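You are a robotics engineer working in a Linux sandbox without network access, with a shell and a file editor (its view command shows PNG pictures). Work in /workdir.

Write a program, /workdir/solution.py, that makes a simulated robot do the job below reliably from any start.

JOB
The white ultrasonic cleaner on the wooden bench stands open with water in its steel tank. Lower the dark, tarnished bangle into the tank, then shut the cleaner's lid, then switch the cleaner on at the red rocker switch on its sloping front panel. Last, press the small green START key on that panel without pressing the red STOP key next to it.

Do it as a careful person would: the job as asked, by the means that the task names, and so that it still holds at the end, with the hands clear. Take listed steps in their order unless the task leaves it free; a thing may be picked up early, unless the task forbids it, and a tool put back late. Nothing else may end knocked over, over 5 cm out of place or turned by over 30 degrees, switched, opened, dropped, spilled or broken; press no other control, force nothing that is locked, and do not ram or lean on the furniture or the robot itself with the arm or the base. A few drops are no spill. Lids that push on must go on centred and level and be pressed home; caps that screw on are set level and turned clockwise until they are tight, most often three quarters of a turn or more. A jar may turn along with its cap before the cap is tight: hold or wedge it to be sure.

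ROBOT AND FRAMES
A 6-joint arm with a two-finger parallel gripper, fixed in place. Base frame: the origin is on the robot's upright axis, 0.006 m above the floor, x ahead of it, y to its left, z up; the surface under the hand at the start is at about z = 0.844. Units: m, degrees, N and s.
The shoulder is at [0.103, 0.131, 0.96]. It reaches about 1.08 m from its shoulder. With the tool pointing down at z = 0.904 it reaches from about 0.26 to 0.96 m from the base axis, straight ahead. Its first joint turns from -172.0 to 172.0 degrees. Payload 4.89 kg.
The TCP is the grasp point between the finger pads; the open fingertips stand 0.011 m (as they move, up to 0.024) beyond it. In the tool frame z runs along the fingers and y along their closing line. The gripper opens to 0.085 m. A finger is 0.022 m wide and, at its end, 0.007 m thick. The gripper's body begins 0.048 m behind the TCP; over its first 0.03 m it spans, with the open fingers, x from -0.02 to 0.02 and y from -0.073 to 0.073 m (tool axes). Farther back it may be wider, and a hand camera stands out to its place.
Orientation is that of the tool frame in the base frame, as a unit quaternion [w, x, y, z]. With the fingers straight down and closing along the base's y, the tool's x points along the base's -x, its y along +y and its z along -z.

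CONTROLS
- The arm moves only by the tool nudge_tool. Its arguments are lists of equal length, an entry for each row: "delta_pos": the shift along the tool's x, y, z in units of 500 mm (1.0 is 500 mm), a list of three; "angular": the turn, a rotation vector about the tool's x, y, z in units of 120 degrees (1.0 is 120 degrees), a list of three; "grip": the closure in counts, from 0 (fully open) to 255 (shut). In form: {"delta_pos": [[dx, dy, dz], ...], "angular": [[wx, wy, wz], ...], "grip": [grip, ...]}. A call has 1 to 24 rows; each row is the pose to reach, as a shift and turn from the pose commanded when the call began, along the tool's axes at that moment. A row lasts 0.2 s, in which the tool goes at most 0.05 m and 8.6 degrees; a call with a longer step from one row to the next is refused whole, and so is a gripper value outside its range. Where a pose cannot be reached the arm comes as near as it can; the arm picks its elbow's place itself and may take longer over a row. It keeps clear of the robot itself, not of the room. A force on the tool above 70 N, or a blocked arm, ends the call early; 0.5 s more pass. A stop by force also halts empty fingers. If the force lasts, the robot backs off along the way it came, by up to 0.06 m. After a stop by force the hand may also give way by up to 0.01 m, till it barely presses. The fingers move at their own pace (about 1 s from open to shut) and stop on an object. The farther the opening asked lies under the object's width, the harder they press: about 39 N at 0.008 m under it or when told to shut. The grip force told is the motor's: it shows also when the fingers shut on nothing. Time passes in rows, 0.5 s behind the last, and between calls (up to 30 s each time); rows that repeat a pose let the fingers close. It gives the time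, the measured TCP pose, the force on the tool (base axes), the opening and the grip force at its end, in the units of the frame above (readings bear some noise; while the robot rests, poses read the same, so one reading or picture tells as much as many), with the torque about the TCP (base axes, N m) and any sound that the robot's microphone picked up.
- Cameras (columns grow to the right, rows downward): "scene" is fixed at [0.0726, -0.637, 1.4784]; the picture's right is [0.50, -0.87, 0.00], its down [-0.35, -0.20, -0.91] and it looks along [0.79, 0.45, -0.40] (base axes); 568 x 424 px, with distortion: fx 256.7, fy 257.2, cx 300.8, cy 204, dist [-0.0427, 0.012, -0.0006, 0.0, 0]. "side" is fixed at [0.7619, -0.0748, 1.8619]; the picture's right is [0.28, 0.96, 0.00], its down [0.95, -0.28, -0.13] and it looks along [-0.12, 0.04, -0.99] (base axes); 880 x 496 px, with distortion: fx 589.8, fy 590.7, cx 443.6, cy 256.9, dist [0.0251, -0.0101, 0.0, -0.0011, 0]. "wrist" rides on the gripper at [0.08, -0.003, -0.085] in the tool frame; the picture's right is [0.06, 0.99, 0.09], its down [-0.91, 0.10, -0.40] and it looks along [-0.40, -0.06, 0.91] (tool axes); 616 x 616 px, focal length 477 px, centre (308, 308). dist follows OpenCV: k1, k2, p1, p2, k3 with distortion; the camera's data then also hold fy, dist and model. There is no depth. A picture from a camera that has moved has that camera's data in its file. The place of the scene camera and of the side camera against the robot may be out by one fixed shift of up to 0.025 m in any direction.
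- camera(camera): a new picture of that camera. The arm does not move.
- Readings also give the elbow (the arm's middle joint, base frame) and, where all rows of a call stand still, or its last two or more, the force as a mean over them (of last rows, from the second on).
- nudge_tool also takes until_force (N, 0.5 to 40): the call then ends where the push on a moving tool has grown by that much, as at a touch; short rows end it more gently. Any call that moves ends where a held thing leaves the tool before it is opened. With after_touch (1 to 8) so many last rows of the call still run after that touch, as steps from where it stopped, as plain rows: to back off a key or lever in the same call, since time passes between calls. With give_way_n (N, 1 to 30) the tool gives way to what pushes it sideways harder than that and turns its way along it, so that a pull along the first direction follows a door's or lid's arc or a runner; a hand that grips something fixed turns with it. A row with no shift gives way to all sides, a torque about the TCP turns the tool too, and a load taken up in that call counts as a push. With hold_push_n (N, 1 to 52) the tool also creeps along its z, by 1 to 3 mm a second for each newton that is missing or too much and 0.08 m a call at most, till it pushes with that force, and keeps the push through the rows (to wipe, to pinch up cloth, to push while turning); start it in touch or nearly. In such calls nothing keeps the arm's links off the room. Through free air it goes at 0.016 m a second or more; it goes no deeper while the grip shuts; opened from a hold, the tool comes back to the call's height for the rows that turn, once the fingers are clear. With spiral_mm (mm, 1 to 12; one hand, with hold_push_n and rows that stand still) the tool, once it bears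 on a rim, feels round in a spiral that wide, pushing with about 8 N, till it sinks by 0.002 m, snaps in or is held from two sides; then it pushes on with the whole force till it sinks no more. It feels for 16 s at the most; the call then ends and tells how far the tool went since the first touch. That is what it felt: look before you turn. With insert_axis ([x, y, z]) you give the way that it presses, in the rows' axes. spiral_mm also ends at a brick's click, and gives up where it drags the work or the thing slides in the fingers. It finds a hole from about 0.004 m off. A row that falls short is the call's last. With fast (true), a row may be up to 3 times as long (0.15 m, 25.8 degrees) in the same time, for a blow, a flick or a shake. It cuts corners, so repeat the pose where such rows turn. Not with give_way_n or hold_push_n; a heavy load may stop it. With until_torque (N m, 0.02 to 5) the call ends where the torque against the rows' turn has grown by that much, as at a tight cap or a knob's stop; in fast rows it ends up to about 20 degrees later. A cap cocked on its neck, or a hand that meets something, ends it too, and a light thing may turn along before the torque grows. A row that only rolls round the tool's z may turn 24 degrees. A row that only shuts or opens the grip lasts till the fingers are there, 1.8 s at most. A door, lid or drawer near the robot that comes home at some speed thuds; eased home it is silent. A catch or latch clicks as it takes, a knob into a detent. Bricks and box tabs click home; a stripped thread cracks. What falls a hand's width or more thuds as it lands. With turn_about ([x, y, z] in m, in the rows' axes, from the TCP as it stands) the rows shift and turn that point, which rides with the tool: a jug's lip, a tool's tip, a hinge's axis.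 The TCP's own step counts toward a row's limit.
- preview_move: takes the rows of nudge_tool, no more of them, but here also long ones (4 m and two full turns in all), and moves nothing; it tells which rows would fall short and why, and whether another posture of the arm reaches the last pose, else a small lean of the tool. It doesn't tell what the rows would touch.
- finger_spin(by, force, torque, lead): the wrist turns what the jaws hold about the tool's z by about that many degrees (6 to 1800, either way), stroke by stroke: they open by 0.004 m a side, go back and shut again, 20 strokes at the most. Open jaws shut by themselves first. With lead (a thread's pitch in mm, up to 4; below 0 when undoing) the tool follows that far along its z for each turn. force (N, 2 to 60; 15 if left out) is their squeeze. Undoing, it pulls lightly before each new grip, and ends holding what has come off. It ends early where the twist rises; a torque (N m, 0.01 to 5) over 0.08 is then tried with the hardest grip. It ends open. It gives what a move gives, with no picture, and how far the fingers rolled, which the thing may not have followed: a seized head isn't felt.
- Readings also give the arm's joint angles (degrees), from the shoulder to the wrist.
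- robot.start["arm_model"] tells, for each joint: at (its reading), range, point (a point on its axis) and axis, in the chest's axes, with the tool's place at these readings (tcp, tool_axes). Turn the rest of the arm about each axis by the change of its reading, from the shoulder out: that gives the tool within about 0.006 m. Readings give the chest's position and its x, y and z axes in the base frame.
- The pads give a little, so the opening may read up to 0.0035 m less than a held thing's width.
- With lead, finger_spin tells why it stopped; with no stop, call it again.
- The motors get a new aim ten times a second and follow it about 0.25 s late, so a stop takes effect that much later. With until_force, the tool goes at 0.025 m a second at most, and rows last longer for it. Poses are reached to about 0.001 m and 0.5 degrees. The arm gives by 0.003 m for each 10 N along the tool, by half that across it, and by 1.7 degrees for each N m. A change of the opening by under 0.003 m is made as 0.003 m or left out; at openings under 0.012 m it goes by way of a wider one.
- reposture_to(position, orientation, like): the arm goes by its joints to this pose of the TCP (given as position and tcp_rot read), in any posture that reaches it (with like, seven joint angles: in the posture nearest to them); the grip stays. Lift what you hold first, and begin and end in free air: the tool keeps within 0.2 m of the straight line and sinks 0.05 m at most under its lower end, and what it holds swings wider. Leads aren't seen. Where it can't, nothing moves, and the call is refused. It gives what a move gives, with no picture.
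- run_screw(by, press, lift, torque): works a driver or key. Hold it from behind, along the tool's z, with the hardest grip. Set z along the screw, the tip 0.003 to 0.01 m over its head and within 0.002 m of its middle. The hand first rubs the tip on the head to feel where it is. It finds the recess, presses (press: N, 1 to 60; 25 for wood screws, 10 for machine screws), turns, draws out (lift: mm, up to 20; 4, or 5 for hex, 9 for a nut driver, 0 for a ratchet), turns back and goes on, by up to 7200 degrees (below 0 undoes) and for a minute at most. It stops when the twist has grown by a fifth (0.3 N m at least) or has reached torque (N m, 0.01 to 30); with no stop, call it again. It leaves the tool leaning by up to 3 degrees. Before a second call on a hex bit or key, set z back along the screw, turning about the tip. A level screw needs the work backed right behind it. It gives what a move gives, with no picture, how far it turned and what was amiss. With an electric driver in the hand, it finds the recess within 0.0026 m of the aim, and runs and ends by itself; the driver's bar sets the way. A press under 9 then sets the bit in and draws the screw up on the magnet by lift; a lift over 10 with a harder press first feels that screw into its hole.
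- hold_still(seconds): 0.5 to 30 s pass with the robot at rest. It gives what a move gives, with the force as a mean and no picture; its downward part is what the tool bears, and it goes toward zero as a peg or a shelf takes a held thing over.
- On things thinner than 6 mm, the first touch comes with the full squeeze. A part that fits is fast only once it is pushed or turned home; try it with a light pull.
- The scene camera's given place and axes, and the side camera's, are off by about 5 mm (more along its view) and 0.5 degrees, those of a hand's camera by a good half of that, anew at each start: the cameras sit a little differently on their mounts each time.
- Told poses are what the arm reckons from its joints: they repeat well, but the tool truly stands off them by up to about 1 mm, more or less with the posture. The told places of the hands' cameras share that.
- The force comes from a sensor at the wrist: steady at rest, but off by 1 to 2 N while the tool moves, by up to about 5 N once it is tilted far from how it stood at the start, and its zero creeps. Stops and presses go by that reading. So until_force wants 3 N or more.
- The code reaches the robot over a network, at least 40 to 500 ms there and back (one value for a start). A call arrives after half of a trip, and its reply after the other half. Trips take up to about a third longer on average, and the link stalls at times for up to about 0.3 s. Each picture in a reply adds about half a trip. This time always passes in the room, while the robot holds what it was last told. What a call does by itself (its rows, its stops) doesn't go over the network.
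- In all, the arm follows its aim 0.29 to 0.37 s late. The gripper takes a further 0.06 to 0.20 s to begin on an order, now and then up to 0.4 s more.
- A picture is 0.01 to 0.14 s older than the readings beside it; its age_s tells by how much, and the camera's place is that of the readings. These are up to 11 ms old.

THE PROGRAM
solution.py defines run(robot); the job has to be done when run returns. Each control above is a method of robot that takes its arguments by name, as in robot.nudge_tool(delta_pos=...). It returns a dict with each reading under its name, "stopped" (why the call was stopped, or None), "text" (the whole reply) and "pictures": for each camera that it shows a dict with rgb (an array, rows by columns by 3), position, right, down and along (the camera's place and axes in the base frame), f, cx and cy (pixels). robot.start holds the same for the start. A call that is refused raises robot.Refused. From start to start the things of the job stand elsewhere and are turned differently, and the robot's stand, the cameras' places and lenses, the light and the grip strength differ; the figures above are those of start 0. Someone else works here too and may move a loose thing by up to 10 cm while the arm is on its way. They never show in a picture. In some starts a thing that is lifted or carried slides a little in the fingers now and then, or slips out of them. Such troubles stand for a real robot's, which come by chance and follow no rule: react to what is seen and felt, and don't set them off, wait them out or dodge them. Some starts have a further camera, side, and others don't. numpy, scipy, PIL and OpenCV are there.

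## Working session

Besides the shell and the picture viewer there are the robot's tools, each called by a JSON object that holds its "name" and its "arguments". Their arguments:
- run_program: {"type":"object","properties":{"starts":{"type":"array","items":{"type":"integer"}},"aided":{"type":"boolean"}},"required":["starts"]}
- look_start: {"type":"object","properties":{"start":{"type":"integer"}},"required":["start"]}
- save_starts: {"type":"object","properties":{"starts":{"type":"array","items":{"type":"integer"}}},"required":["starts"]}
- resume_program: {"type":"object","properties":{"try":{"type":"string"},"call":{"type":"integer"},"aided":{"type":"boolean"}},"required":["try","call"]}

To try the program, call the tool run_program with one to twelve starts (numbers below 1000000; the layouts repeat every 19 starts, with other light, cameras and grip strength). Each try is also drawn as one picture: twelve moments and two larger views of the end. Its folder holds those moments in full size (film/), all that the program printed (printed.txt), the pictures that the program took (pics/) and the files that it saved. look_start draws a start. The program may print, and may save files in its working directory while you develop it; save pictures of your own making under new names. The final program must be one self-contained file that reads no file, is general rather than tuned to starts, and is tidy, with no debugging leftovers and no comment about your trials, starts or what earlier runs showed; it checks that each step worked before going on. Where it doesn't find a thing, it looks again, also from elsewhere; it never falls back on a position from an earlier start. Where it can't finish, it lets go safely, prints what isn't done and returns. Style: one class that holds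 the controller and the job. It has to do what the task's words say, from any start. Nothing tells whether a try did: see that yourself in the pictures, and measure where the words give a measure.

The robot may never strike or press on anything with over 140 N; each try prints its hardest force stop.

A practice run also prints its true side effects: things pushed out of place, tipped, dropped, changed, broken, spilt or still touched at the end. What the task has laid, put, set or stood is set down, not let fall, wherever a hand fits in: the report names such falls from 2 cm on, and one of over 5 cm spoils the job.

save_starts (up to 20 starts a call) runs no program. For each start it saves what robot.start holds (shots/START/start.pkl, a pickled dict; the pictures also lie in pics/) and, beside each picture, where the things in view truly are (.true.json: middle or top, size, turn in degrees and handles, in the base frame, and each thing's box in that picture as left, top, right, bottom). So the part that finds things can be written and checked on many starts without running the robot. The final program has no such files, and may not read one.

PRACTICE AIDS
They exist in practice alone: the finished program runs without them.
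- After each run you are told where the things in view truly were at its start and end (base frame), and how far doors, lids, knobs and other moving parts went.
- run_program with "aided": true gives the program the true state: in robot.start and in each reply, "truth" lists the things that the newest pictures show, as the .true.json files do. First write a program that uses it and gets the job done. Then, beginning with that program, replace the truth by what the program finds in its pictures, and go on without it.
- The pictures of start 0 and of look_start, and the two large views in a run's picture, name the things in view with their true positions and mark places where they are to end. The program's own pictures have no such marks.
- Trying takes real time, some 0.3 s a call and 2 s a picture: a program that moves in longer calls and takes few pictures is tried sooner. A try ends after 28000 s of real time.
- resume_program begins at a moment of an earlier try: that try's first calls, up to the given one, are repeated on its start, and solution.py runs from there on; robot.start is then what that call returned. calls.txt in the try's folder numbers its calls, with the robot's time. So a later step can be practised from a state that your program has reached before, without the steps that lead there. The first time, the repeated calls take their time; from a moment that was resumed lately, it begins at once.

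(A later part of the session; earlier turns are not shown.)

View /workdir/viz/chk.jpg

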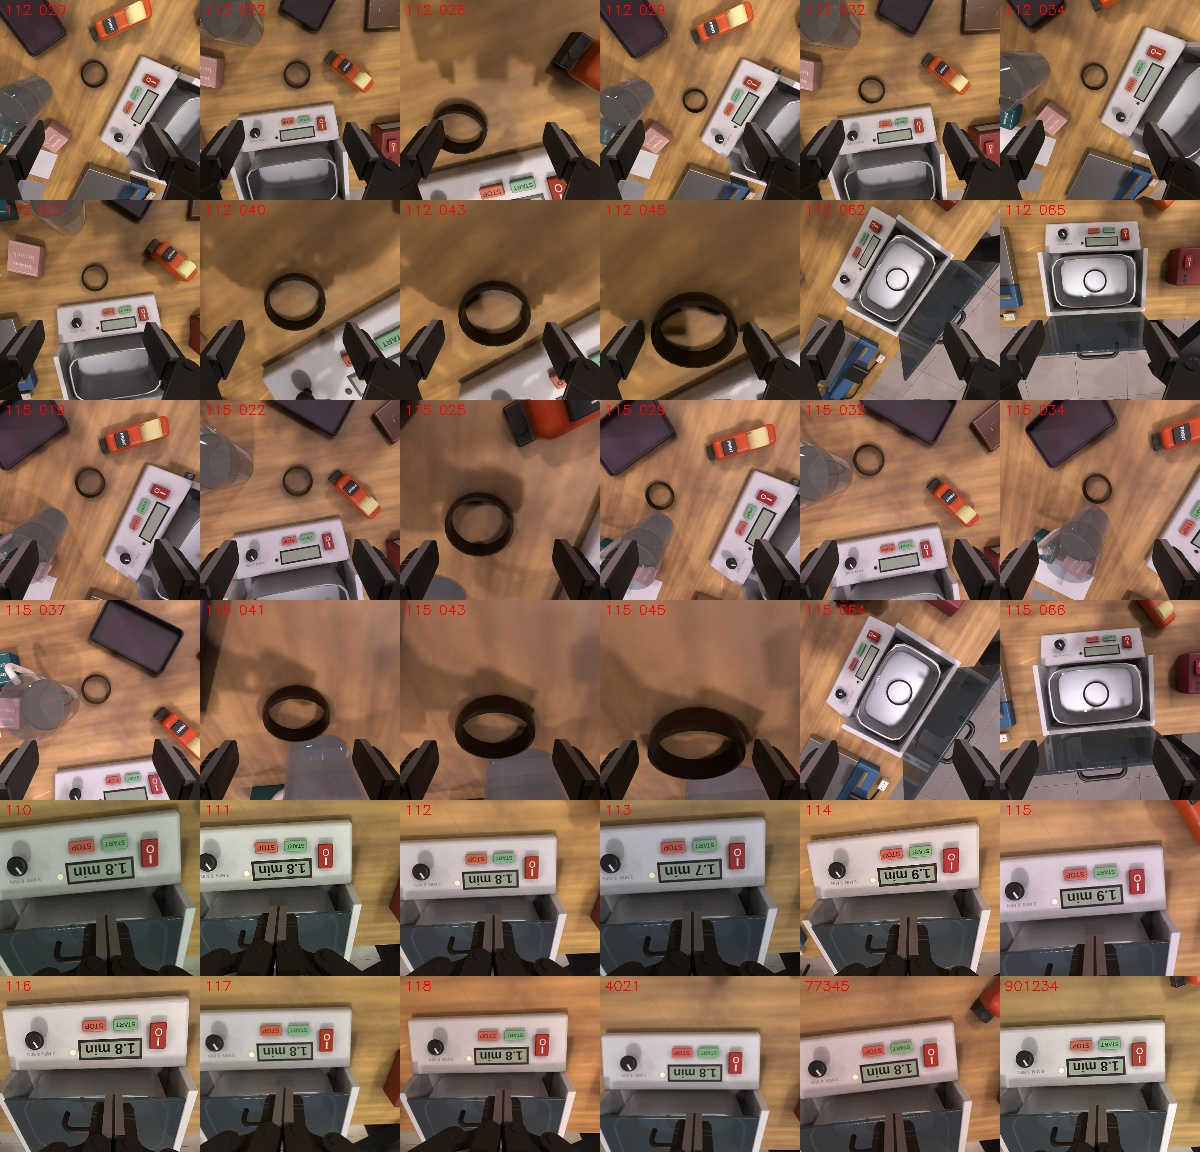

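{"name": "run_program", "arguments": {"starts": [2000,2001,2003,2004,2005,2006,2008,2009,35000,35001,650002,650010]}}

```text
start 2000: the program ran to its end; ended at 117 s after 64 calls; force stops 0; side effects: none; picture: runs/017_start2000/film.png
truly, at the start (base frame, m): bangle middle [0.797, -0.278, 0.856], turned 77.0 degrees; cleaner tank top [0.664, -0.067, 0.881], turned 39.0 degrees; ultrasonic cleaner lid middle [0.611, -0.002, 1.042], turned to 89.2 degrees (shut 0.0, open 100.0); ultrasonic cleaner power switch middle [0.671, -0.221, 0.891], turned to -7.0 degrees (shut -7.0, open 7.0); ultrasonic cleaner start key middle [0.714, -0.204, 0.882], slid to -0.0 (shut 0.0, open 0.003); ultrasonic cleaner stop key middle [0.748, -0.176, 0.882], slid to -0.0 (shut 0.0, open 0.003)
truly, at the end (base frame, m): bangle middle [0.662, -0.063, 0.89], turned 95.0 degrees; cleaner tank top [0.664, -0.067, 0.881], turned 39.0 degrees; ultrasonic cleaner lid middle [0.663, -0.065, 0.962], turned to -0.0 degrees (shut 0.0, open 100.0); ultrasonic cleaner power switch middle [0.67, -0.22, 0.891], turned to 7.0 degrees (shut -7.0, open 7.0); ultrasonic cleaner start key middle [0.714, -0.204, 0.882], slid to -0.0 (shut 0.0, open 0.003); ultrasonic cleaner stop key middle [0.748, -0.176, 0.882], slid to -0.0 (shut 0.0, open 0.003); ultrasonic cleaner timer dial middle [0.807, -0.115, 0.9], turned to 0.0 degrees (shut 0.0, open 60.0); pricing gun print key middle [0.708, -0.384, 0.894], slid to -0.0 (shut 0.0, open 0.003); pricing gun middle [0.686, -0.388, 0.869], turned 100.0 degrees; foil press power switch middle [0.481, -0.27, 0.911], turned to -7.0 degrees (shut -7.0, open 7.0); water jug middle [0.987, -0.338, 0.922], turned 37.0 degrees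; brooch box middle [1.014, -0.187, 0.867], turned 22.0 degrees; jewellery tray middle [0.875, -0.472, 0.855], turned -12.0 degrees; foil press ram middle [0.392, -0.413, 0.974], slid to -0.0 (shut 0.0, open 0.042); wallet middle [0.671, -0.566, 0.853], turned -18.0 degrees; brooch box middle [1.105, -0.272, 0.867], turned 20.0 degrees
truly, parts that move: ultrasonic cleaner lid turns from 0 (shut) to 100 (open) degrees: 89.2 at the start, -0 to 89.2 on the way, -0 at the end; ultrasonic cleaner power switch turns from -7 (shut) to 7 (open) degrees: -7 at the start, -7 to 7 on the way, 7 at the end; ultrasonic cleaner start key slides from 0 (shut) to 3 (open) mm: -0 at the start, -0 to 3 on the way, -0 at the end; ultrasonic cleaner stop key slides from 0 (shut) to 3 (open) mm: -0 at the start, -0 to -0 on the way, -0 at the end; ultrasonic cleaner timer dial turns from 0 (shut) to 60 (open) degrees: 0 at the start, 0 to 0 on the way, 0 at the end; pricing gun print key slides from 0 (shut) to 3 (open) mm: -0 at the start, -0 to -0 on the way, -0 at the end; foil press power switch turns from -7 (shut) to 7 (open) degrees: -7 at the start, -7 to -7 on the way, -7 at the end; foil press ram slides from 0 (shut) to 42 (open) mm: -0 at the start, -0 to -0 on the way, -0 at the end
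Done: the bangle is in the tank, the lid is shut and the cleaner is running.

start 2001: the program ran to its end; ended at 122 s after 64 calls; force stops 0; side effects: none; picture: runs/017_start2001/film.png
truly, at the start (base frame, m): bangle middle [0.735, -0.308, 0.855], turned -154.0 degrees; cleaner tank top [0.633, -0.075, 0.88], turned 40.0 degrees; ultrasonic cleaner lid middle [0.57, 0.001, 1.04], turned to 100.0 degrees (shut 0.0, open 100.0); ultrasonic cleaner power switch middle [0.642, -0.229, 0.89], turned to -7.0 degrees (shut -7.0, open 7.0); ultrasonic cleaner start key middle [0.685, -0.211, 0.881], slid to -0.0 (shut 0.0, open 0.003); ultrasonic cleaner stop key middle [0.719, -0.183, 0.881], slid to -0.0 (shut 0.0, open 0.003); foil press lever middle [0.326, -0.44, 1.128], turned to -0.0 degrees (shut 0.0, open 70.0); foil press ram middle [0.366, -0.425, 0.973], slid to -0.0 (shut 0.0, open 0.042); foil press power switch middle [0.453, -0.28, 0.91], turned to -7.0 degrees (shut -7.0, open 7.0); foil press bed middle [0.366, -0.425, 0.881], slid to -0.0 (shut 0.0, open 0.007)
truly, at the end (base frame, m): bangle middle [0.631, -0.071, 0.889], turned -145.0 degrees; cleaner tank top [0.633, -0.075, 0.88], turned 40.0 degrees; ultrasonic cleaner lid middle [0.632, -0.073, 0.96], turned to -0.0 degrees (shut 0.0, open 100.0); ultrasonic cleaner power switch middle [0.642, -0.228, 0.89], turned to 7.0 degrees (shut -7.0, open 7.0); ultrasonic cleaner start key middle [0.685, -0.211, 0.881], slid to -0.0 (shut 0.0, open 0.003); ultrasonic cleaner stop key middle [0.719, -0.183, 0.881], slid to -0.0 (shut 0.0, open 0.003); ultrasonic cleaner timer dial middle [0.777, -0.121, 0.899], turned to 0.0 degrees (shut 0.0, open 60.0); pricing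 gun print key middle [0.613, -0.397, 0.893], slid to -0.0 (shut 0.0, open 0.003); water jug middle [0.943, -0.321, 0.921], turned -29.0 degrees; pricing gun middle [0.59, -0.398, 0.868], turned 93.0 degrees; foil press power switch middle [0.453, -0.28, 0.91], turned to -7.0 degrees (shut -7.0, open 7.0); brooch box middle [0.971, -0.16, 0.866], turned 55.0 degrees; jewellery tray middle [0.795, -0.47, 0.854], turned 18.0 degrees; brooch box middle [1.072, -0.263, 0.866], turned 40.0 degrees; foil press bed middle [0.366, -0.425, 0.881], slid to -0.0 (shut 0.0, open 0.007); foil press lever middle [0.326, -0.44, 1.128], turned to -0.0 degrees (shut 0.0, open 70.0)
truly, parts that move: ultrasonic cleaner lid turns from 0 (shut) to 100 (open) degrees: 100 at the start, -0 to 100 on the way, -0 at the end; ultrasonic cleaner power switch turns from -7 (shut) to 7 (open) degrees: -7 at the start, -7 to 7 on the way, 7 at the end; ultrasonic cleaner start key slides from 0 (shut) to 3 (open) mm: -0 at the start, -0 to 2.4 on the way, -0 at the end; ultrasonic cleaner stop key slides from 0 (shut) to 3 (open) mm: -0 at the start, -0 to -0 on the way, -0 at the end; foil press lever turns from 0 (shut) to 70 (open) degrees: -0 at the start, -0 to -0 on the way, -0 at the end; foil press ram slides from 0 (shut) to 42 (open) mm: -0 at the start, -0 to -0 on the way, -0 at the end; foil press power switch turns from -7 (shut) to 7 (open) degrees: -7 at the start, -7 to -7 on the way, -7 at the end; foil press bed slides from 0 (shut) to 7 (open) mm: -0 at the start, -0 to -0 on the way, -0 at the end
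Done: the bangle is in the tank, the lid is shut and the cleaner is running.

start 2003: the program ran to its end; ended at 137 s after 72 calls; force stops 0; side effects: none; picture: runs/017_start2003/film.png
truly, at the start (base frame, m): bangle middle [0.782, -0.123, 0.868], turned 137.0 degrees; cleaner tank top [0.645, 0.066, 0.894], turned 52.0 degrees; ultrasonic cleaner lid middle [0.58, 0.118, 1.055], turned to 88.6 degrees (shut 0.0, open 100.0); ultrasonic cleaner power switch middle [0.685, -0.082, 0.903], turned to -7.0 degrees (shut -7.0, open 7.0); ultrasonic cleaner start key middle [0.724, -0.056, 0.895], slid to -0.0 (shut 0.0, open 0.003); ultrasonic cleaner stop key middle [0.751, -0.021, 0.895], slid to -0.0 (shut 0.0, open 0.003); foil press lever middle [0.42, -0.354, 1.142], turned to -0.0 degrees (shut 0.0, open 70.0)
truly, at the end (base frame, m): bangle middle [0.643, 0.069, 0.902], turned -153.0 degrees; cleaner tank top [0.645, 0.066, 0.894], turned 52.0 degrees; ultrasonic cleaner lid middle [0.643, 0.068, 0.974], turned to -0.0 degrees (shut 0.0, open 100.0); ultrasonic cleaner power switch middle [0.685, -0.082, 0.904], turned to 7.0 degrees (shut -7.0, open 7.0); ultrasonic cleaner start key middle [0.724, -0.056, 0.895], slid to -0.0 (shut 0.0, open 0.003); ultrasonic cleaner stop key middle [0.751, -0.021, 0.895], slid to -0.0 (shut 0.0, open 0.003); ultrasonic cleaner timer dial middle [0.795, 0.051, 0.913], turned to 0.0 degrees (shut 0.0, open 60.0); pricing gun print key middle [0.724, -0.221, 0.907], slid to -0.0 (shut 0.0, open 0.003); pricing gun middle [0.704, -0.232, 0.882], turned 118.0 degrees; foil press power switch middle [0.511, -0.172, 0.924], turned to -7.0 degrees (shut -7.0, open 7.0); water jug middle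 [1.013, -0.112, 0.935], turned 17.0 degrees; brooch box middle [0.984, 0.025, 0.879], turned 37.0 degrees; jewellery tray middle [0.905, -0.304, 0.867], turned 14.0 degrees; foil press ram middle [0.455, -0.331, 0.987], slid to -0.0 (shut 0.0, open 0.042); brooch box middle [1.113, -0.027, 0.879], turned 52.0 degrees; foil press bed middle [0.455, -0.331, 0.895], slid to -0.0 (shut 0.0, open 0.007)
truly, parts that move: ultrasonic cleaner lid turns from 0 (shut) to 100 (open) degrees: 88.6 at the start, -0 to 88.6 on the way, -0 at the end; ultrasonic cleaner power switch turns from -7 (shut) to 7 (open) degrees: -7 at the start, -7 to 7 on the way, 7 at the end; ultrasonic cleaner start key slides from 0 (shut) to 3 (open) mm: -0 at the start, -0 to 1.8 on the way, -0 at the end; ultrasonic cleaner stop key slides from 0 (shut) to 3 (open) mm: -0 at the start, -0 to -0 on the way, -0 at the end; foil press lever turns from 0 (shut) to 70 (open) degrees: -0 at the start, -0 to -0 on the way, -0 at the end; ultrasonic cleaner timer dial turns from 0 (shut) to 60 (open) degrees: 0 at the start, 0 to 0 on the way, 0 at the end; pricing gun print key slides from 0 (shut) to 3 (open) mm: -0 at the start, -0 to -0 on the way, -0 at the end; foil press power switch turns from -7 (shut) to 7 (open) degrees: -7 at the start, -7 to -7 on the way, -7 at the end
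Done: the bangle is in the tank, the lid is shut and the cleaner is running.

start 2004: the program ran to its end; ended at 126 s after 64 calls; force stops 0; side effects: none; picture: runs/017_start2004/film.png
truly, at the start (base frame, m): bangle middle [0.811, -0.176, 0.864], turned 13.0 degrees; cleaner tank top [0.684, 0.01, 0.889], turned 51.0 degrees; ultrasonic cleaner lid middle [0.608, 0.072, 1.049], turned to 100.0 degrees (shut 0.0, open 100.0); ultrasonic cleaner power switch middle [0.721, -0.14, 0.899], turned to -7.0 degrees (shut -7.0, open 7.0); ultrasonic cleaner start key middle [0.76, -0.115, 0.89], slid to -0.0 (shut 0.0, open 0.003); ultrasonic cleaner stop key middle [0.788, -0.081, 0.89], slid to -0.0 (shut 0.0, open 0.003); foil press lever middle [0.45, -0.406, 1.137], turned to -0.0 degrees (shut 0.0, open 70.0)
truly, at the end (base frame, m): bangle middle [0.682, 0.012, 0.898], turned 18.0 degrees; cleaner tank top [0.684, 0.01, 0.889], turned 51.0 degrees; ultrasonic cleaner lid middle [0.683, 0.011, 0.97], turned to -0.0 degrees (shut 0.0, open 100.0); ultrasonic cleaner power switch middle [0.721, -0.139, 0.899], turned to 7.0 degrees (shut -7.0, open 7.0); ultrasonic cleaner start key middle [0.76, -0.115, 0.89], slid to -0.0 (shut 0.0, open 0.003); ultrasonic cleaner stop key middle [0.788, -0.081, 0.89], slid to -0.0 (shut 0.0, open 0.003); ultrasonic cleaner timer dial middle [0.834, -0.009, 0.908], turned to 0.0 degrees (shut 0.0, open 60.0); pricing gun print key middle [0.798, -0.287, 0.902], slid to -0.0 (shut 0.0, open 0.003); pricing gun middle [0.777, -0.297, 0.877], turned 116.0 degrees; foil press power switch middle [0.545, -0.225, 0.919], turned to -7.0 degrees (shut -7.0, open 7.0); water jug middle [1.061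, -0.162, 0.93], turned 11.0 degrees; brooch box middle [1.054, -0.051, 0.875], turned 73.0 degrees; jewellery tray middle [0.962, -0.323, 0.863], turned 61.0 degrees; foil press ram middle [0.486, -0.384, 0.982], slid to -0.0 (shut 0.0, open 0.042); wallet middle [0.766, -0.479, 0.861], turned 64.0 degrees; foil press bed middle [0.486, -0.384, 0.89], slid to -0.0 (shut 0.0, open 0.007)
truly, parts that move: ultrasonic cleaner lid turns from 0 (shut) to 100 (open) degrees: 100 at the start, -0 to 100 on the way, -0 at the end; ultrasonic cleaner power switch turns from -7 (shut) to 7 (open) degrees: -7 at the start, -7 to 7 on the way, 7 at the end; ultrasonic cleaner start key slides from 0 (shut) to 3 (open) mm: -0 at the start, -0 to 2.5 on the way, -0 at the end; ultrasonic cleaner stop key slides from 0 (shut) to 3 (open) mm: -0 at the start, -0 to -0 on the way, -0 at the end; foil press lever turns from 0 (shut) to 70 (open) degrees: -0 at the start, -0 to -0 on the way, -0 at the end; ultrasonic cleaner timer dial turns from 0 (shut) to 60 (open) degrees: 0 at the start, 0 to 0 on the way, 0 at the end; foil press power switch turns from -7 (shut) to 7 (open) degrees: -7 at the start, -7 to -7 on the way, -7 at the end; pricing gun print key slides from 0 (shut) to 3 (open) mm: -0 at the start, -0 to -0 on the way, -0 at the end
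Done: the bangle is in the tank, the lid is shut and the cleaner is running.

start 2005: the program ran to its end; ended at 115 s after 64 calls; force stops 0; side effects: none; picture: runs/017_start2005/film.png
truly, at the start (base frame, m): bangle middle [0.779, -0.146, 0.849], turned -73.0 degrees; cleaner tank top [0.653, 0.033, 0.874], turned 50.0 degrees; ultrasonic cleaner lid middle [0.587, 0.089, 1.036], turned to 91.2 degrees (shut 0.0, open 100.0); ultrasonic cleaner power switch middle [0.689, -0.116, 0.884], turned to -7.0 degrees (shut -7.0, open 7.0); ultrasonic cleaner start key middle [0.728, -0.092, 0.875], slid to -0.0 (shut 0.0, open 0.003); ultrasonic cleaner stop key middle [0.756, -0.058, 0.875], slid to -0.0 (shut 0.0, open 0.003); foil press lever middle [0.415, -0.38, 1.123], turned to -0.0 degrees (shut 0.0, open 70.0); foil press ram middle [0.451, -0.358, 0.968], slid to -0.0 (shut 0.0, open 0.042); foil press power switch middle [0.512, -0.2, 0.905], turned to -7.0 degrees (shut -7.0, open 7.0); foil press bed middle [0.451, -0.358, 0.875], slid to -0.0 (shut 0.0, open 0.007)
truly, at the end (base frame, m): bangle middle [0.65, 0.036, 0.883], turned -63.0 degrees; cleaner tank top [0.653, 0.033, 0.874], turned 50.0 degrees; ultrasonic cleaner lid middle [0.652, 0.035, 0.955], turned to -0.0 degrees (shut 0.0, open 100.0); ultrasonic cleaner power switch middle [0.689, -0.116, 0.885], turned to 7.0 degrees (shut -7.0, open 7.0); ultrasonic cleaner start key middle [0.728, -0.092, 0.875], slid to -0.0 (shut 0.0, open 0.003); ultrasonic cleaner stop key middle [0.756, -0.058, 0.875], slid to -0.0 (shut 0.0, open 0.003); ultrasonic cleaner timer dial middle [0.802, 0.013, 0.894], turned to 0.0 degrees (shut 0.0, open 60.0); pricing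 gun print key middle [0.724, -0.303, 0.888], slid to -0.0 (shut 0.0, open 0.003); water jug middle [1.01, -0.128, 0.915], turned -3.0 degrees; pricing gun middle [0.702, -0.308, 0.863], turned 102.0 degrees; foil press power switch middle [0.512, -0.2, 0.905], turned to -7.0 degrees (shut -7.0, open 7.0); jewellery tray middle [0.867, -0.306, 0.848], turned 65.0 degrees; brooch box middle [1.022, -0.008, 0.86], turned 44.0 degrees; foil press ram middle [0.451, -0.358, 0.968], slid to -0.0 (shut 0.0, open 0.042); brooch box middle [1.118, -0.075, 0.86], turned 50.0 degrees; foil press bed middle [0.451, -0.358, 0.875], slid to -0.0 (shut 0.0, open 0.007)
truly, parts that move: ultrasonic cleaner lid turns from 0 (shut) to 100 (open) degrees: 91.2 at the start, -0 to 91.2 on the way, -0 at the end; ultrasonic cleaner power switch turns from -7 (shut) to 7 (open) degrees: -7 at the start, -7 to 7 on the way, 7 at the end; ultrasonic cleaner start key slides from 0 (shut) to 3 (open) mm: -0 at the start, -0 to 2.8 on the way, -0 at the end; ultrasonic cleaner stop key slides from 0 (shut) to 3 (open) mm: -0 at the start, -0 to -0 on the way, -0 at the end; foil press lever turns from 0 (shut) to 70 (open) degrees: -0 at the start, -0 to -0 on the way, -0 at the end; foil press ram slides from 0 (shut) to 42 (open) mm: -0 at the start, -0 to -0 on the way, -0 at the end; foil press power switch turns from -7 (shut) to 7 (open) degrees: -7 at the start, -7 to -7 on the way, -7 at the end; foil press bed slides from 0 (shut) to 7 (open) mm: -0 at the start, -0 to -0 on the way, -0 at the end
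Done: the bangle is in the tank, the lid is shut and the cleaner is running.

start 2006: the program ran to its end; ended at 135 s after 76 calls; force stops 0; side effects: none; picture: runs/017_start2006/film.png
truly, at the start (base frame, m): bangle middle [0.749, -0.301, 0.866], turned 55.0 degrees; cleaner tank top [0.643, -0.088, 0.891], turned 39.0 degrees; ultrasonic cleaner lid middle [0.589, -0.021, 1.053], turned to 91.2 degrees (shut 0.0, open 100.0); ultrasonic cleaner power switch middle [0.649, -0.242, 0.901], turned to -7.0 degrees (shut -7.0, open 7.0); ultrasonic cleaner start key middle [0.692, -0.225, 0.892], slid to -0.0 (shut 0.0, open 0.003); ultrasonic cleaner stop key middle [0.726, -0.197, 0.892], slid to -0.0 (shut 0.0, open 0.003); foil press lever middle [0.329, -0.447, 1.14], turned to -0.0 degrees (shut 0.0, open 70.0); foil press ram middle [0.369, -0.433, 0.985], slid to -0.0 (shut 0.0, open 0.042); foil press power switch middle [0.459, -0.29, 0.922], turned to -7.0 degrees (shut -7.0, open 7.0); foil press bed middle [0.369, -0.433, 0.892], slid to -0.0 (shut 0.0, open 0.007)
truly, at the end (base frame, m): bangle middle [0.641, -0.085, 0.9], turned 53.0 degrees; cleaner tank top [0.643, -0.088, 0.891], turned 39.0 degrees; ultrasonic cleaner lid middle [0.641, -0.086, 0.972], turned to -0.0 degrees (shut 0.0, open 100.0); ultrasonic cleaner power switch middle [0.648, -0.241, 0.902], turned to 7.0 degrees (shut -7.0, open 7.0); ultrasonic cleaner start key middle [0.692, -0.225, 0.892], slid to -0.0 (shut 0.0, open 0.003); ultrasonic cleaner stop key middle [0.726, -0.197, 0.892], slid to -0.0 (shut 0.0, open 0.003); ultrasonic cleaner timer dial middle [0.785, -0.137, 0.911], turned to 0.0 degrees (shut 0.0, open 60.0);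 pricing gun print key middle [0.645, -0.401, 0.905], slid to -0.0 (shut 0.0, open 0.003); pricing gun middle [0.622, -0.403, 0.88], turned 96.0 degrees; water jug middle [0.931, -0.352, 0.932], turned -59.0 degrees; foil press power switch middle [0.459, -0.29, 0.922], turned to -7.0 degrees (shut -7.0, open 7.0); brooch box middle [0.991, -0.201, 0.877], turned 74.0 degrees; jewellery tray middle [0.849, -0.494, 0.865], turned -3.0 degrees; foil press ram middle [0.369, -0.433, 0.985], slid to -0.0 (shut 0.0, open 0.042); wallet middle [0.675, -0.609, 0.863], turned -13.0 degrees; foil press bed middle [0.369, -0.433, 0.892], slid to -0.0 (shut 0.0, open 0.007)
truly, parts that move: ultrasonic cleaner lid turns from 0 (shut) to 100 (open) degrees: 91.2 at the start, -0 to 91.2 on the way, -0 at the end; ultrasonic cleaner power switch turns from -7 (shut) to 7 (open) degrees: -7 at the start, -7 to 7 on the way, 7 at the end; ultrasonic cleaner start key slides from 0 (shut) to 3 (open) mm: -0 at the start, -0 to 2.5 on the way, -0 at the end; ultrasonic cleaner stop key slides from 0 (shut) to 3 (open) mm: -0 at the start, -0 to -0 on the way, -0 at the end; foil press lever turns from 0 (shut) to 70 (open) degrees: -0 at the start, -0 to -0 on the way, -0 at the end; foil press ram slides from 0 (shut) to 42 (open) mm: -0 at the start, -0 to -0 on the way, -0 at the end; foil press power switch turns from -7 (shut) to 7 (open) degrees: -7 at the start, -7 to -7 on the way, -7 at the end; foil press bed slides from 0 (shut) to 7 (open) mm: -0 at the start, -0 to -0 on the way, -0 at the end
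Done: the bangle is in the tank, the lid is shut and the cleaner is running.

start 2008: the program ran to its end; ended at 118 s after 64 calls; force stops 0; side effects: none; picture: runs/017_start2008/film.png
truly, at the start (base frame, m): bangle middle [0.737, -0.285, 0.855], turned -131.0 degrees; cleaner tank top [0.658, -0.073, 0.88], turned 40.0 degrees; ultrasonic cleaner lid middle [0.602, -0.008, 1.041], turned to 90.6 degrees (shut 0.0, open 100.0); ultrasonic cleaner power switch middle [0.668, -0.226, 0.89], turned to -7.0 degrees (shut -7.0, open 7.0); ultrasonic cleaner start key middle [0.71, -0.208, 0.881], slid to -0.0 (shut 0.0, open 0.003); ultrasonic cleaner stop key middle [0.744, -0.18, 0.881], slid to -0.0 (shut 0.0, open 0.003); foil press lever middle [0.353, -0.44, 1.128], turned to -0.0 degrees (shut 0.0, open 70.0); foil press ram middle [0.393, -0.425, 0.973], slid to -0.0 (shut 0.0, open 0.042); snap press lever middle [0.102, -0.654, 1.119], turned to -0.0 degrees (shut 0.0, open 70.0); foil press bed middle [0.393, -0.425, 0.881], slid to -0.0 (shut 0.0, open 0.007); snap press ram middle [0.142, -0.639, 0.971], slid to -0.0 (shut 0.0, open 0.042); foil press power switch middle [0.479, -0.279, 0.91], turned to -7.0 degrees (shut -7.0, open 7.0); snap press bed middle [0.142, -0.639, 0.881], slid to -0.0 (shut 0.0, open 0.007)
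truly, at the end (base frame, m): bangle middle [0.654, -0.069, 0.889], turned -122.0 degrees; cleaner tank top [0.658, -0.073, 0.88], turned 40.0 degrees; ultrasonic cleaner lid middle [0.656, -0.071, 0.961], turned to -0.0 degrees (shut 0.0, open 100.0); ultrasonic cleaner power switch middle [0.667, -0.226, 0.89], turned to 7.0 degrees (shut -7.0, open 7.0); ultrasonic cleaner start key middle [0.71, -0.208, 0.881], slid to -0.0 (shut 0.0, open 0.003); ultrasonic cleaner stop key middle [0.744, -0.18, 0.881], slid to -0.0 (shut 0.0, open 0.003); ultrasonic cleaner timer dial middle [0.801, -0.118, 0.899], turned to 0.0 degrees (shut 0.0, open 60.0); pricing gun print key middle [0.703, -0.419, 0.893], slid to -0.0 (shut 0.0, open 0.003); foil press power switch middle [0.479, -0.279, 0.91], turned to -7.0 degrees (shut -7.0, open 7.0); pricing gun middle [0.684, -0.432, 0.868], turned 126.0 degrees; water jug middle [0.992, -0.352, 0.921], turned -18.0 degrees; brooch box middle [1.0, -0.19, 0.866], turned 62.0 degrees; jewellery tray middle [0.818, -0.452, 0.854], turned 56.0 degrees; foil press ram middle [0.393, -0.425, 0.973], slid to -0.0 (shut 0.0, open 0.042); brooch box middle [1.108, -0.264, 0.866], turned 47.0 degrees; foil press bed middle [0.393, -0.425, 0.881], slid to -0.0 (shut 0.0, open 0.007)
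truly, parts that move: ultrasonic cleaner lid turns from 0 (shut) to 100 (open) degrees: 90.6 at the start, -0 to 90.6 on the way, -0 at the end; ultrasonic cleaner power switch turns from -7 (shut) to 7 (open) degrees: -7 at the start, -7 to 7 on the way, 7 at the end; ultrasonic cleaner start key slides from 0 (shut) to 3 (open) mm: -0 at the start, -0 to 2.2 on the way, -0 at the end; ultrasonic cleaner stop key slides from 0 (shut) to 3 (open) mm: -0 at the start, -0 to -0 on the way, -0 at the end; foil press lever turns from 0 (shut) to 70 (open) degrees: -0 at the start, -0 to -0 on the way, -0 at the end; foil press ram slides from 0 (shut) to 42 (open) mm: -0 at the start, -0 to -0 on the way, -0 at the end; snap press lever turns from 0 (shut) to 70 (open) degrees: -0 at the start, -0 to -0 on the way, -0 at the end; foil press bed slides from 0 (shut) to 7 (open) mm: -0 at the start, -0 to -0 on the way, -0 at the end
Done: the bangle is in the tank, the lid is shut and the cleaner is running.

start 2009: the program ran to its end; ended at 171 s after 87 calls; force stops 0; side effects: none; picture: runs/017_start2009/film.png
truly, at the start (base frame, m): bangle middle [0.863, -0.116, 0.866], turned -132.0 degrees; cleaner tank top [0.699, 0.066, 0.891], turned 50.0 degrees; ultrasonic cleaner lid middle [0.627, 0.125, 1.052], turned to 96.3 degrees (shut 0.0, open 100.0); ultrasonic cleaner power switch middle [0.736, -0.084, 0.901], turned to -7.0 degrees (shut -7.0, open 7.0); ultrasonic cleaner start key middle [0.775, -0.059, 0.892], slid to -0.0 (shut 0.0, open 0.003); ultrasonic cleaner stop key middle [0.803, -0.025, 0.892], slid to -0.0 (shut 0.0, open 0.003); foil press lever middle [0.463, -0.348, 1.139], turned to -0.0 degrees (shut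 0.0, open 70.0); foil press ram middle [0.499, -0.327, 0.984], slid to -0.0 (shut 0.0, open 0.042); snap press lever middle [0.252, -0.602, 1.13], turned to -0.0 degrees (shut 0.0, open 70.0)
truly, at the end (base frame, m): 
truly, parts that move: ultrasonic cleaner lid turns from 0 (shut) to 100 (open) degrees: 96.3 at the start, 96.3 to 96.3 on the way, 96.3 at the end; ultrasonic cleaner power switch turns from -7 (shut) to 7 (open) degrees: -7 at the start, -7 to -7 on the way, -7 at the end; ultrasonic cleaner start key slides from 0 (shut) to 3 (open) mm: -0 at the start, -0 to -0 on the way, -0 at the end; ultrasonic cleaner stop key slides from 0 (shut) to 3 (open) mm: -0 at the start, -0 to -0 on the way, -0 at the end; foil press lever turns from 0 (shut) to 70 (open) degrees: -0 at the start, -0 to -0 on the way, -0 at the end; foil press ram slides from 0 (shut) to 42 (open) mm: -0 at the start, -0 to -0 on the way, -0 at the end; snap press lever turns from 0 (shut) to 70 (open) degrees: -0 at the start, -0 to -0 on the way, -0 at the end; foil press power switch turns from -7 (shut) to 7 (open) degrees: -7 at the start, -7 to -7 on the way, -7 at the end
Done: the bangle is in the tank, the lid is shut and the cleaner is running.

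start 35000: the program ran to its end; ended at 111 s after 64 calls; force stops 0; side effects: none; picture: runs/017_start35000/film.png
truly, at the start (base frame, m): bangle middle [0.862, -0.131, 0.855], turned 82.0 degrees; cleaner tank top [0.739, 0.05, 0.88], turned 49.0 degrees; ultrasonic cleaner lid middle [0.674, 0.106, 1.041], turned to 90.3 degrees (shut 0.0, open 100.0); ultrasonic cleaner power switch middle [0.771, -0.1, 0.89], turned to -7.0 degrees (shut -7.0, open 7.0); ultrasonic cleaner start key middle [0.811, -0.076, 0.881], slid to -0.0 (shut 0.0, open 0.003); ultrasonic cleaner stop key middle [0.84, -0.043, 0.881], slid to -0.0 (shut 0.0, open 0.003); foil press lever middle [0.493, -0.359, 1.128], turned to -0.0 degrees (shut 0.0, open 70.0); foil press power switch middle [0.593, -0.181, 0.91], turned to -7.0 degrees (shut -7.0, open 7.0); foil press ram middle [0.53, -0.338, 0.973], slid to -0.0 (shut 0.0, open 0.042); foil press bed middle [0.53, -0.338, 0.881], slid to -0.0 (shut 0.0, open 0.007)
truly, at the end (base frame, m): bangle middle [0.736, 0.053, 0.889], turned 91.0 degrees; cleaner tank top [0.739, 0.05, 0.88], turned 49.0 degrees; ultrasonic cleaner lid middle [0.737, 0.051, 0.96], turned to -0.0 degrees (shut 0.0, open 100.0); ultrasonic cleaner power switch middle [0.771, -0.1, 0.89], turned to 7.0 degrees (shut -7.0, open 7.0); ultrasonic cleaner start key middle [0.811, -0.076, 0.881], slid to -0.0 (shut 0.0, open 0.003); ultrasonic cleaner stop key middle [0.84, -0.043, 0.881], slid to -0.0 (shut 0.0, open 0.003); ultrasonic cleaner timer dial middle [0.887, 0.027, 0.899], turned to 0.0 degrees (shut 0.0, open 60.0); water jug middle [1.084, -0.125, 0.921], turned 6.0 degrees; pricing gun print key middle [0.816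, -0.313, 0.893], slid to -0.0 (shut 0.0, open 0.003); foil press power switch middle [0.593, -0.181, 0.91], turned to -7.0 degrees (shut -7.0, open 7.0); pricing gun middle [0.803, -0.332, 0.868], turned 144.0 degrees; brooch box middle [1.098, 0.006, 0.866], turned 20.0 degrees; jewellery tray middle [0.993, -0.3, 0.854], turned 52.0 degrees; foil press ram middle [0.53, -0.338, 0.973], slid to -0.0 (shut 0.0, open 0.042); brooch box middle [1.201, -0.066, 0.866], turned 49.0 degrees; foil press bed middle [0.53, -0.338, 0.881], slid to -0.0 (shut 0.0, open 0.007)
truly, parts that move: ultrasonic cleaner lid turns from 0 (shut) to 100 (open) degrees: 90.3 at the start, -0 to 90.3 on the way, -0 at the end; ultrasonic cleaner power switch turns from -7 (shut) to 7 (open) degrees: -7 at the start, -7 to 7 on the way, 7 at the end; ultrasonic cleaner start key slides from 0 (shut) to 3 (open) mm: -0 at the start, -0 to 3 on the way, -0 at the end; ultrasonic cleaner stop key slides from 0 (shut) to 3 (open) mm: -0 at the start, -0 to -0 on the way, -0 at the end; foil press lever turns from 0 (shut) to 70 (open) degrees: -0 at the start, -0 to -0 on the way, -0 at the end; foil press power switch turns from -7 (shut) to 7 (open) degrees: -7 at the start, -7 to -7 on the way, -7 at the end; foil press ram slides from 0 (shut) to 42 (open) mm: -0 at the start, -0 to -0 on the way, -0 at the end; foil press bed slides from 0 (shut) to 7 (open) mm: -0 at the start, -0 to -0 on the way, -0 at the end
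Done: the bangle is in the tank, the lid is shut and the cleaner is running.

start 35001: the program ran to its end; ended at 153 s after 74 calls; force stops 0; side effects: none; picture: runs/017_start35001/film.png
truly, at the start (base frame, m): bangle middle [0.815, -0.181, 0.853], turned 148.0 degrees; cleaner tank top [0.682, 0.022, 0.879], turned 47.0 degrees; ultrasonic cleaner lid middle [0.61, 0.09, 1.039], turned to 100.0 degrees (shut 0.0, open 100.0); ultrasonic cleaner power switch middle [0.71, -0.129, 0.888], turned to -7.0 degrees (shut -7.0, open 7.0); ultrasonic cleaner start key middle [0.751, -0.106, 0.88], slid to -0.0 (shut 0.0, open 0.003); ultrasonic cleaner stop key middle [0.78, -0.074, 0.88], slid to -0.0 (shut 0.0, open 0.003); foil press lever middle [0.423, -0.378, 1.127], turned to -0.0 degrees (shut 0.0, open 70.0); foil press ram middle [0.46, -0.358, 0.972], slid to -0.0 (shut 0.0, open 0.042); snap press lever middle [0.199, -0.62, 1.118], turned to -0.0 degrees (shut 0.0, open 70.0); snap press ram middle [0.236, -0.6, 0.97], slid to -0.0 (shut 0.0, open 0.042); foil press bed middle [0.46, -0.358, 0.88], slid to -0.0 (shut 0.0, open 0.007); foil press power switch middle [0.529, -0.204, 0.909], turned to -7.0 degrees (shut -7.0, open 7.0)
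truly, at the end (base frame, m): bangle middle [0.681, 0.025, 0.887], turned -54.0 degrees; cleaner tank top [0.682, 0.022, 0.879], turned 47.0 degrees; ultrasonic cleaner lid middle [0.681, 0.024, 0.959], turned to -0.0 degrees (shut 0.0, open 100.0); ultrasonic cleaner power switch middle [0.71, -0.128, 0.889], turned to 7.0 degrees (shut -7.0, open 7.0); ultrasonic cleaner start key middle [0.751, -0.106, 0.88], slid to -0.0 (shut 0.0, open 0.003); ultrasonic cleaner stop key middle [0.78, -0.074, 0.88], slid to -0.0 (shut 0.0, open 0.003); ultrasonic cleaner timer dial middle [0.83, -0.005, 0.898], turned to 0.0 degrees (shut 0.0, open 60.0); water jug middle [1.0, -0.144, 0.92], turned -26.0 degrees; foil press power switch middle [0.529, -0.204, 0.909], turned to -7.0 degrees (shut -7.0, open 7.0); pricing gun print key middle [0.736, -0.355, 0.892], slid to -0.0 (shut 0.0, open 0.003); jewellery tray middle [0.914, -0.311, 0.852], turned 2.0 degrees; pricing gun middle [0.723, -0.374, 0.867], turned 146.0 degrees; brooch box middle [1.057, -0.029, 0.864], turned 56.0 degrees; foil press ram middle [0.46, -0.358, 0.972], slid to -0.0 (shut 0.0, open 0.042); brooch box middle [1.141, -0.11, 0.864], turned 47.0 degrees; foil press bed middle [0.46, -0.358, 0.88], slid to -0.0 (shut 0.0, open 0.007)
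truly, parts that move: ultrasonic cleaner lid turns from 0 (shut) to 100 (open) degrees: 100 at the start, -0 to 100 on the way, -0 at the end; ultrasonic cleaner power switch turns from -7 (shut) to 7 (open) degrees: -7 at the start, -7 to 7 on the way, 7 at the end; ultrasonic cleaner start key slides from 0 (shut) to 3 (open) mm: -0 at the start, -0 to 2.1 on the way, -0 at the end; ultrasonic cleaner stop key slides from 0 (shut) to 3 (open) mm: -0 at the start, -0 to -0 on the way, -0 at the end; foil press lever turns from 0 (shut) to 70 (open) degrees: -0 at the start, -0 to -0 on the way, -0 at the end; foil press ram slides from 0 (shut) to 42 (open) mm: -0 at the start, -0 to -0 on the way, -0 at the end; snap press lever turns from 0 (shut) to 70 (open) degrees: -0 at the start, -0 to -0 on the way, -0 at the end; snap press ram slides from 0 (shut) to 42 (open) mm: -0 at the start, -0 to -0 on the way, -0 at the end
Done: the bangle is in the tank, the lid is shut and the cleaner is running.

start 650002: the program ran to its end; ended at 120 s after 64 calls; force stops 0; side effects: none; picture: runs/017_start650002/film.png
truly, at the start (base frame, m): bangle middle [0.822, -0.141, 0.865], turned -45.0 degrees; cleaner tank top [0.702, 0.036, 0.89], turned 52.0 degrees; ultrasonic cleaner lid middle [0.627, 0.095, 1.051], turned to 98.0 degrees (shut 0.0, open 100.0); ultrasonic cleaner power switch middle [0.742, -0.113, 0.9], turned to -7.0 degrees (shut -7.0, open 7.0); ultrasonic cleaner start key middle [0.78, -0.087, 0.892], slid to -0.0 (shut 0.0, open 0.003); ultrasonic cleaner stop key middle [0.808, -0.052, 0.892], slid to -0.0 (shut 0.0, open 0.003)
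truly, at the end (base frame, m): bangle middle [0.701, 0.038, 0.899], turned -46.0 degrees; cleaner tank top [0.702, 0.036, 0.89], turned 52.0 degrees; ultrasonic cleaner lid middle [0.7, 0.037, 0.971], turned to -0.0 degrees (shut 0.0, open 100.0); ultrasonic cleaner power switch middle [0.742, -0.112, 0.901], turned to 7.0 degrees (shut -7.0, open 7.0); ultrasonic cleaner start key middle [0.78, -0.087, 0.892], slid to -0.0 (shut 0.0, open 0.003); ultrasonic cleaner stop key middle [0.808, -0.052, 0.892], slid to -0.0 (shut 0.0, open 0.003); ultrasonic cleaner timer dial middle [0.852, 0.02, 0.91], turned to 0.0 degrees (shut 0.0, open 60.0); pricing gun print key middle [0.797, -0.308, 0.904], slid to -0.0 (shut 0.0, open 0.003); water jug middle [1.049, -0.121, 0.932], turned 23.0 degrees; foil press power switch middle [0.568, -0.202, 0.921], turned to -7.0 degrees (shut -7.0, open 7.0); pricing gun middle [0.79, -0.33, 0.879], turned 161.0 degrees; brooch box middle [1.079, -0.007, 0.876], turned 28.0 degrees; jewellery tray middle [0.996, -0.328, 0.864], turned 44.0 degrees; foil press ram middle [0.512, -0.361, 0.984], slid to -0.0 (shut 0.0, open 0.042); foil press bed middle [0.512, -0.361, 0.892], slid to -0.0 (shut 0.0, open 0.007); foil press lever middle [0.476, -0.384, 1.139], turned to -0.0 degrees (shut 0.0, open 70.0)
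truly, parts that move: ultrasonic cleaner lid turns from 0 (shut) to 100 (open) degrees: 98 at the start, -0 to 98 on the way, -0 at the end; ultrasonic cleaner power switch turns from -7 (shut) to 7 (open) degrees: -7 at the start, -7 to 7 on the way, 7 at the end; ultrasonic cleaner start key slides from 0 (shut) to 3 (open) mm: -0 at the start, -0 to 2.6 on the way, -0 at the end; ultrasonic cleaner stop key slides from 0 (shut) to 3 (open) mm: -0 at the start, -0 to -0 on the way, -0 at the end; foil press lever turns from 0 (shut) to 70 (open) degrees: -0 at the start, -0 to -0 on the way, -0 at the end; foil press power switch turns from -7 (shut) to 7 (open) degrees: -7 at the start, -7 to -7 on the way, -7 at the end; ultrasonic cleaner timer dial turns from 0 (shut) to 60 (open) degrees: 0 at the start, 0 to 0 on the way, 0 at the end; pricing gun print key slides from 0 (shut) to 3 (open) mm: -0 at the start, -0 to -0 on the way, -0 at the end
Done: the bangle is in the tank, the lid is shut and the cleaner is running.

start 650010: the program ran to its end; ended at 118 s after 64 calls; force stops 0; side effects: none; picture: runs/017_start650010/film.png
truly, at the start (base frame, m): bangle middle [0.88, -0.159, 0.853], turned 169.0 degrees; cleaner tank top [0.705, 0.048, 0.879], turned 50.0 degrees; ultrasonic cleaner lid middle [0.642, 0.101, 1.04], turned to 88.6 degrees (shut 0.0, open 100.0); ultrasonic cleaner power switch middle [0.741, -0.101, 0.888], turned to -7.0 degrees (shut -7.0, open 7.0); ultrasonic cleaner start key middle [0.78, -0.077, 0.88], slid to -0.0 (shut 0.0, open 0.003); ultrasonic cleaner stop key middle [0.808, -0.043, 0.88], slid to -0.0 (shut 0.0, open 0.003); foil press lever middle [0.468, -0.366, 1.127], turned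 to -0.0 degrees (shut 0.0, open 70.0); foil press ram middle [0.504, -0.344, 0.972], slid to -0.0 (shut 0.0, open 0.042)
truly, at the end (base frame, m): bangle middle [0.703, 0.051, 0.887], turned -111.0 degrees; cleaner tank top [0.705, 0.048, 0.879], turned 50.0 degrees; ultrasonic cleaner lid middle [0.703, 0.05, 0.959], turned to -0.0 degrees (shut 0.0, open 100.0); ultrasonic cleaner power switch middle [0.741, -0.101, 0.889], turned to 7.0 degrees (shut -7.0, open 7.0); ultrasonic cleaner start key middle [0.78, -0.077, 0.88], slid to -0.0 (shut 0.0, open 0.003); ultrasonic cleaner stop key middle [0.808, -0.043, 0.88], slid to -0.0 (shut 0.0, open 0.003); ultrasonic cleaner timer dial middle [0.854, 0.028, 0.898], turned to 0.0 degrees (shut 0.0, open 60.0); pricing gun print key middle [0.786, -0.224, 0.892], slid to -0.0 (shut 0.0, open 0.003); pricing gun middle [0.763, -0.223, 0.867], turned 87.0 degrees; water jug middle [1.039, -0.095, 0.92], turned -10.0 degrees; foil press power switch middle [0.565, -0.186, 0.909], turned to -7.0 degrees (shut -7.0, open 7.0); brooch box middle [1.093, 0.006, 0.864], turned 40.0 degrees; jewellery tray middle [0.984, -0.324, 0.852], turned 13.0 degrees; foil press ram middle [0.504, -0.344, 0.972], slid to -0.0 (shut 0.0, open 0.042); wallet middle [0.8, -0.43, 0.85], turned 80.0 degrees; brooch box middle [1.17, -0.058, 0.864], turned 50.0 degrees
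truly, parts that move: ultrasonic cleaner lid turns from 0 (shut) to 100 (open) degrees: 88.6 at the start, -0 to 88.6 on the way, -0 at the end; ultrasonic cleaner power switch turns from -7 (shut) to 7 (open) degrees: -7 at the start, -7 to 7 on the way, 7 at the end; ultrasonic cleaner start key slides from 0 (shut) to 3 (open) mm: -0 at the start, -0 to 2 on the way, -0 at the end; ultrasonic cleaner stop key slides from 0 (shut) to 3 (open) mm: -0 at the start, -0 to -0 on the way, -0 at the end; foil press lever turns from 0 (shut) to 70 (open) degrees: -0 at the start, -0 to -0 on the way, -0 at the end; foil press ram slides from 0 (shut) to 42 (open) mm: -0 at the start, -0 to -0 on the way, -0 at the end; foil press power switch turns from -7 (shut) to 7 (open) degrees: -7 at the start, -7 to -7 on the way, -7 at the end; ultrasonic cleaner timer dial turns from 0 (shut) to 60 (open) degrees: 0 at the start, 0 to 0 on the way, 0 at the end
Done: the bangle is in the tank, the lid is shut and the cleaner is running.
```

View /workdir/runs/017_start2009/film.png

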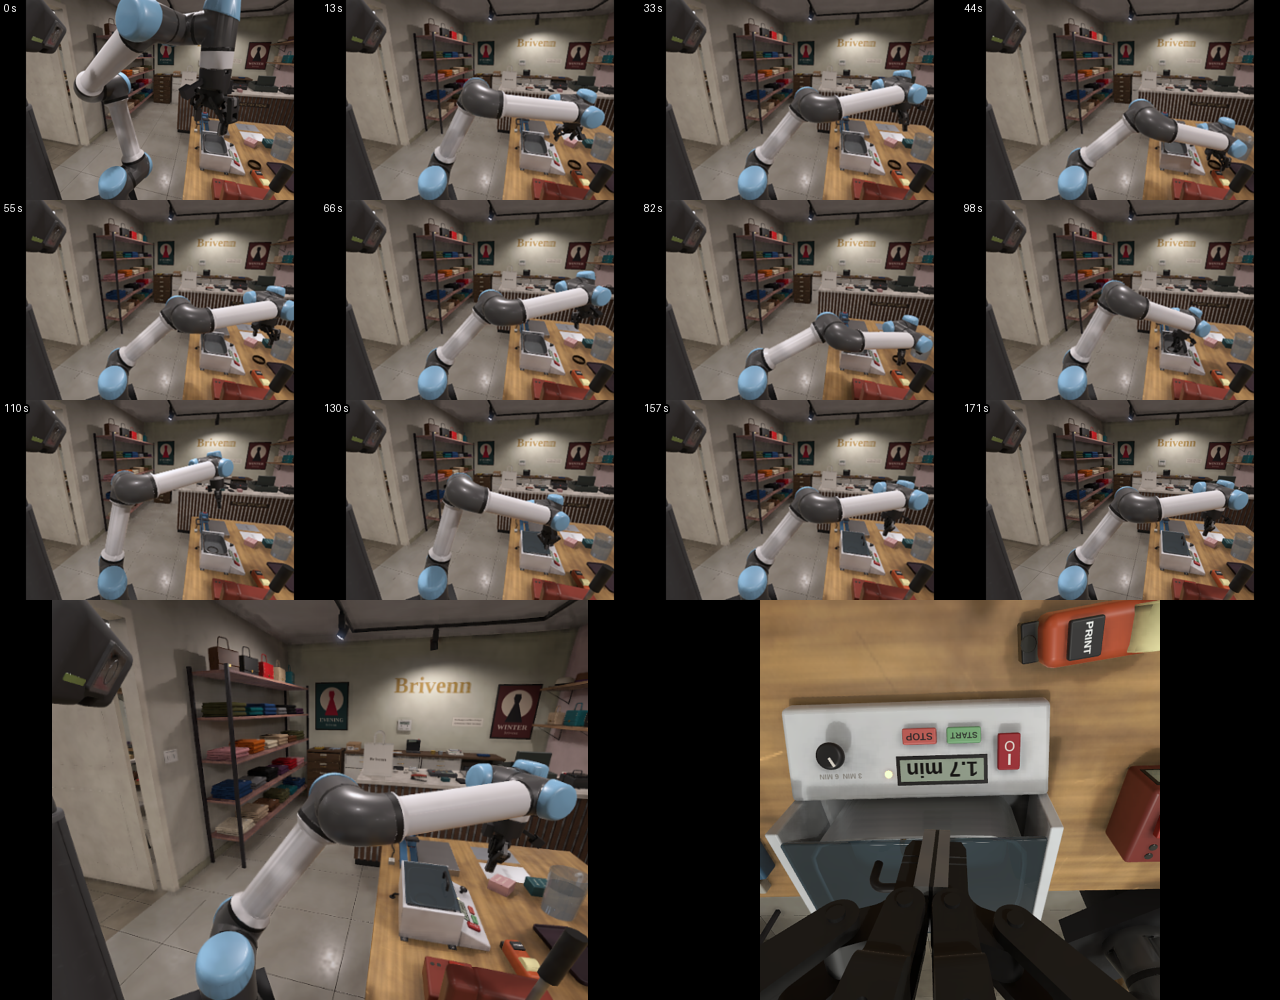

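```bash
cd /workdir && python3 - <<'EOF'
import glob, cv2, numpy as np
def strip(s,a,b,n=6,w=190):
    fs=sorted(glob.glob(f'runs/017_start{s}/pics/*wrist.png')); print(s,len(fs)); fs=fs[a:b]
    ims=[cv2.resize(cv2.imread(f),(w,w)) for f in fs]
    for im,f in zip(ims,fs): cv2.putText(im,f'{s} '+f[-13:-10],(4,14),0,0.45,(0,0,255),1)
    ims+=[np.zeros_like(ims[0])]*(-len(ims)%n)
    return [np.hstack(ims[i:i+n]) for i in range(0,len(ims),n)]
cv2.imwrite('viz/chk2009.jpg',np.vstack(strip(2009,8,40,7)))
cv2.imwrite('viz/chk3.jpg',np.vstack(strip(2003,9,18,9,150)+strip(2006,9,18,9,150)+strip(35001,9,18,9,150)))
EOF
sed -n '20,62p' runs/017_start2009/calls.txt | awk '{printf "%s:%s%s ", $1,$2,substr($4,1,1)}'
```

```text
2009 26
2003 22
2006 24
35001 22
20:38.5n 21:38.8c 22:41.3n 23:41.6c 24:44.0n 25:44.3c 26:46.5n 27:47.8n 28:49.2n 29:50.7n 30:52.1n 31:53.6n 32:55.0n 33:56.1n 34:59.8n 35:60.1c 36:62.4n 37:62.7c 38:65.7n 39:66.0c 40:69.2n 41:69.5c 42:71.3n 43:74.0n 44:74.3c 45:76.8n 46:77.2c 47:79.6n 48:79.9c 49:82.3n 50:83.6n 51:85.2n 52:86.7n 53:90.3n 54:94.2n 55:98.2n 56:99.7n 57:101.3n 58:102.8n 59:103.9n 60:106.9n 61:107.2c 62:109.8n 
```

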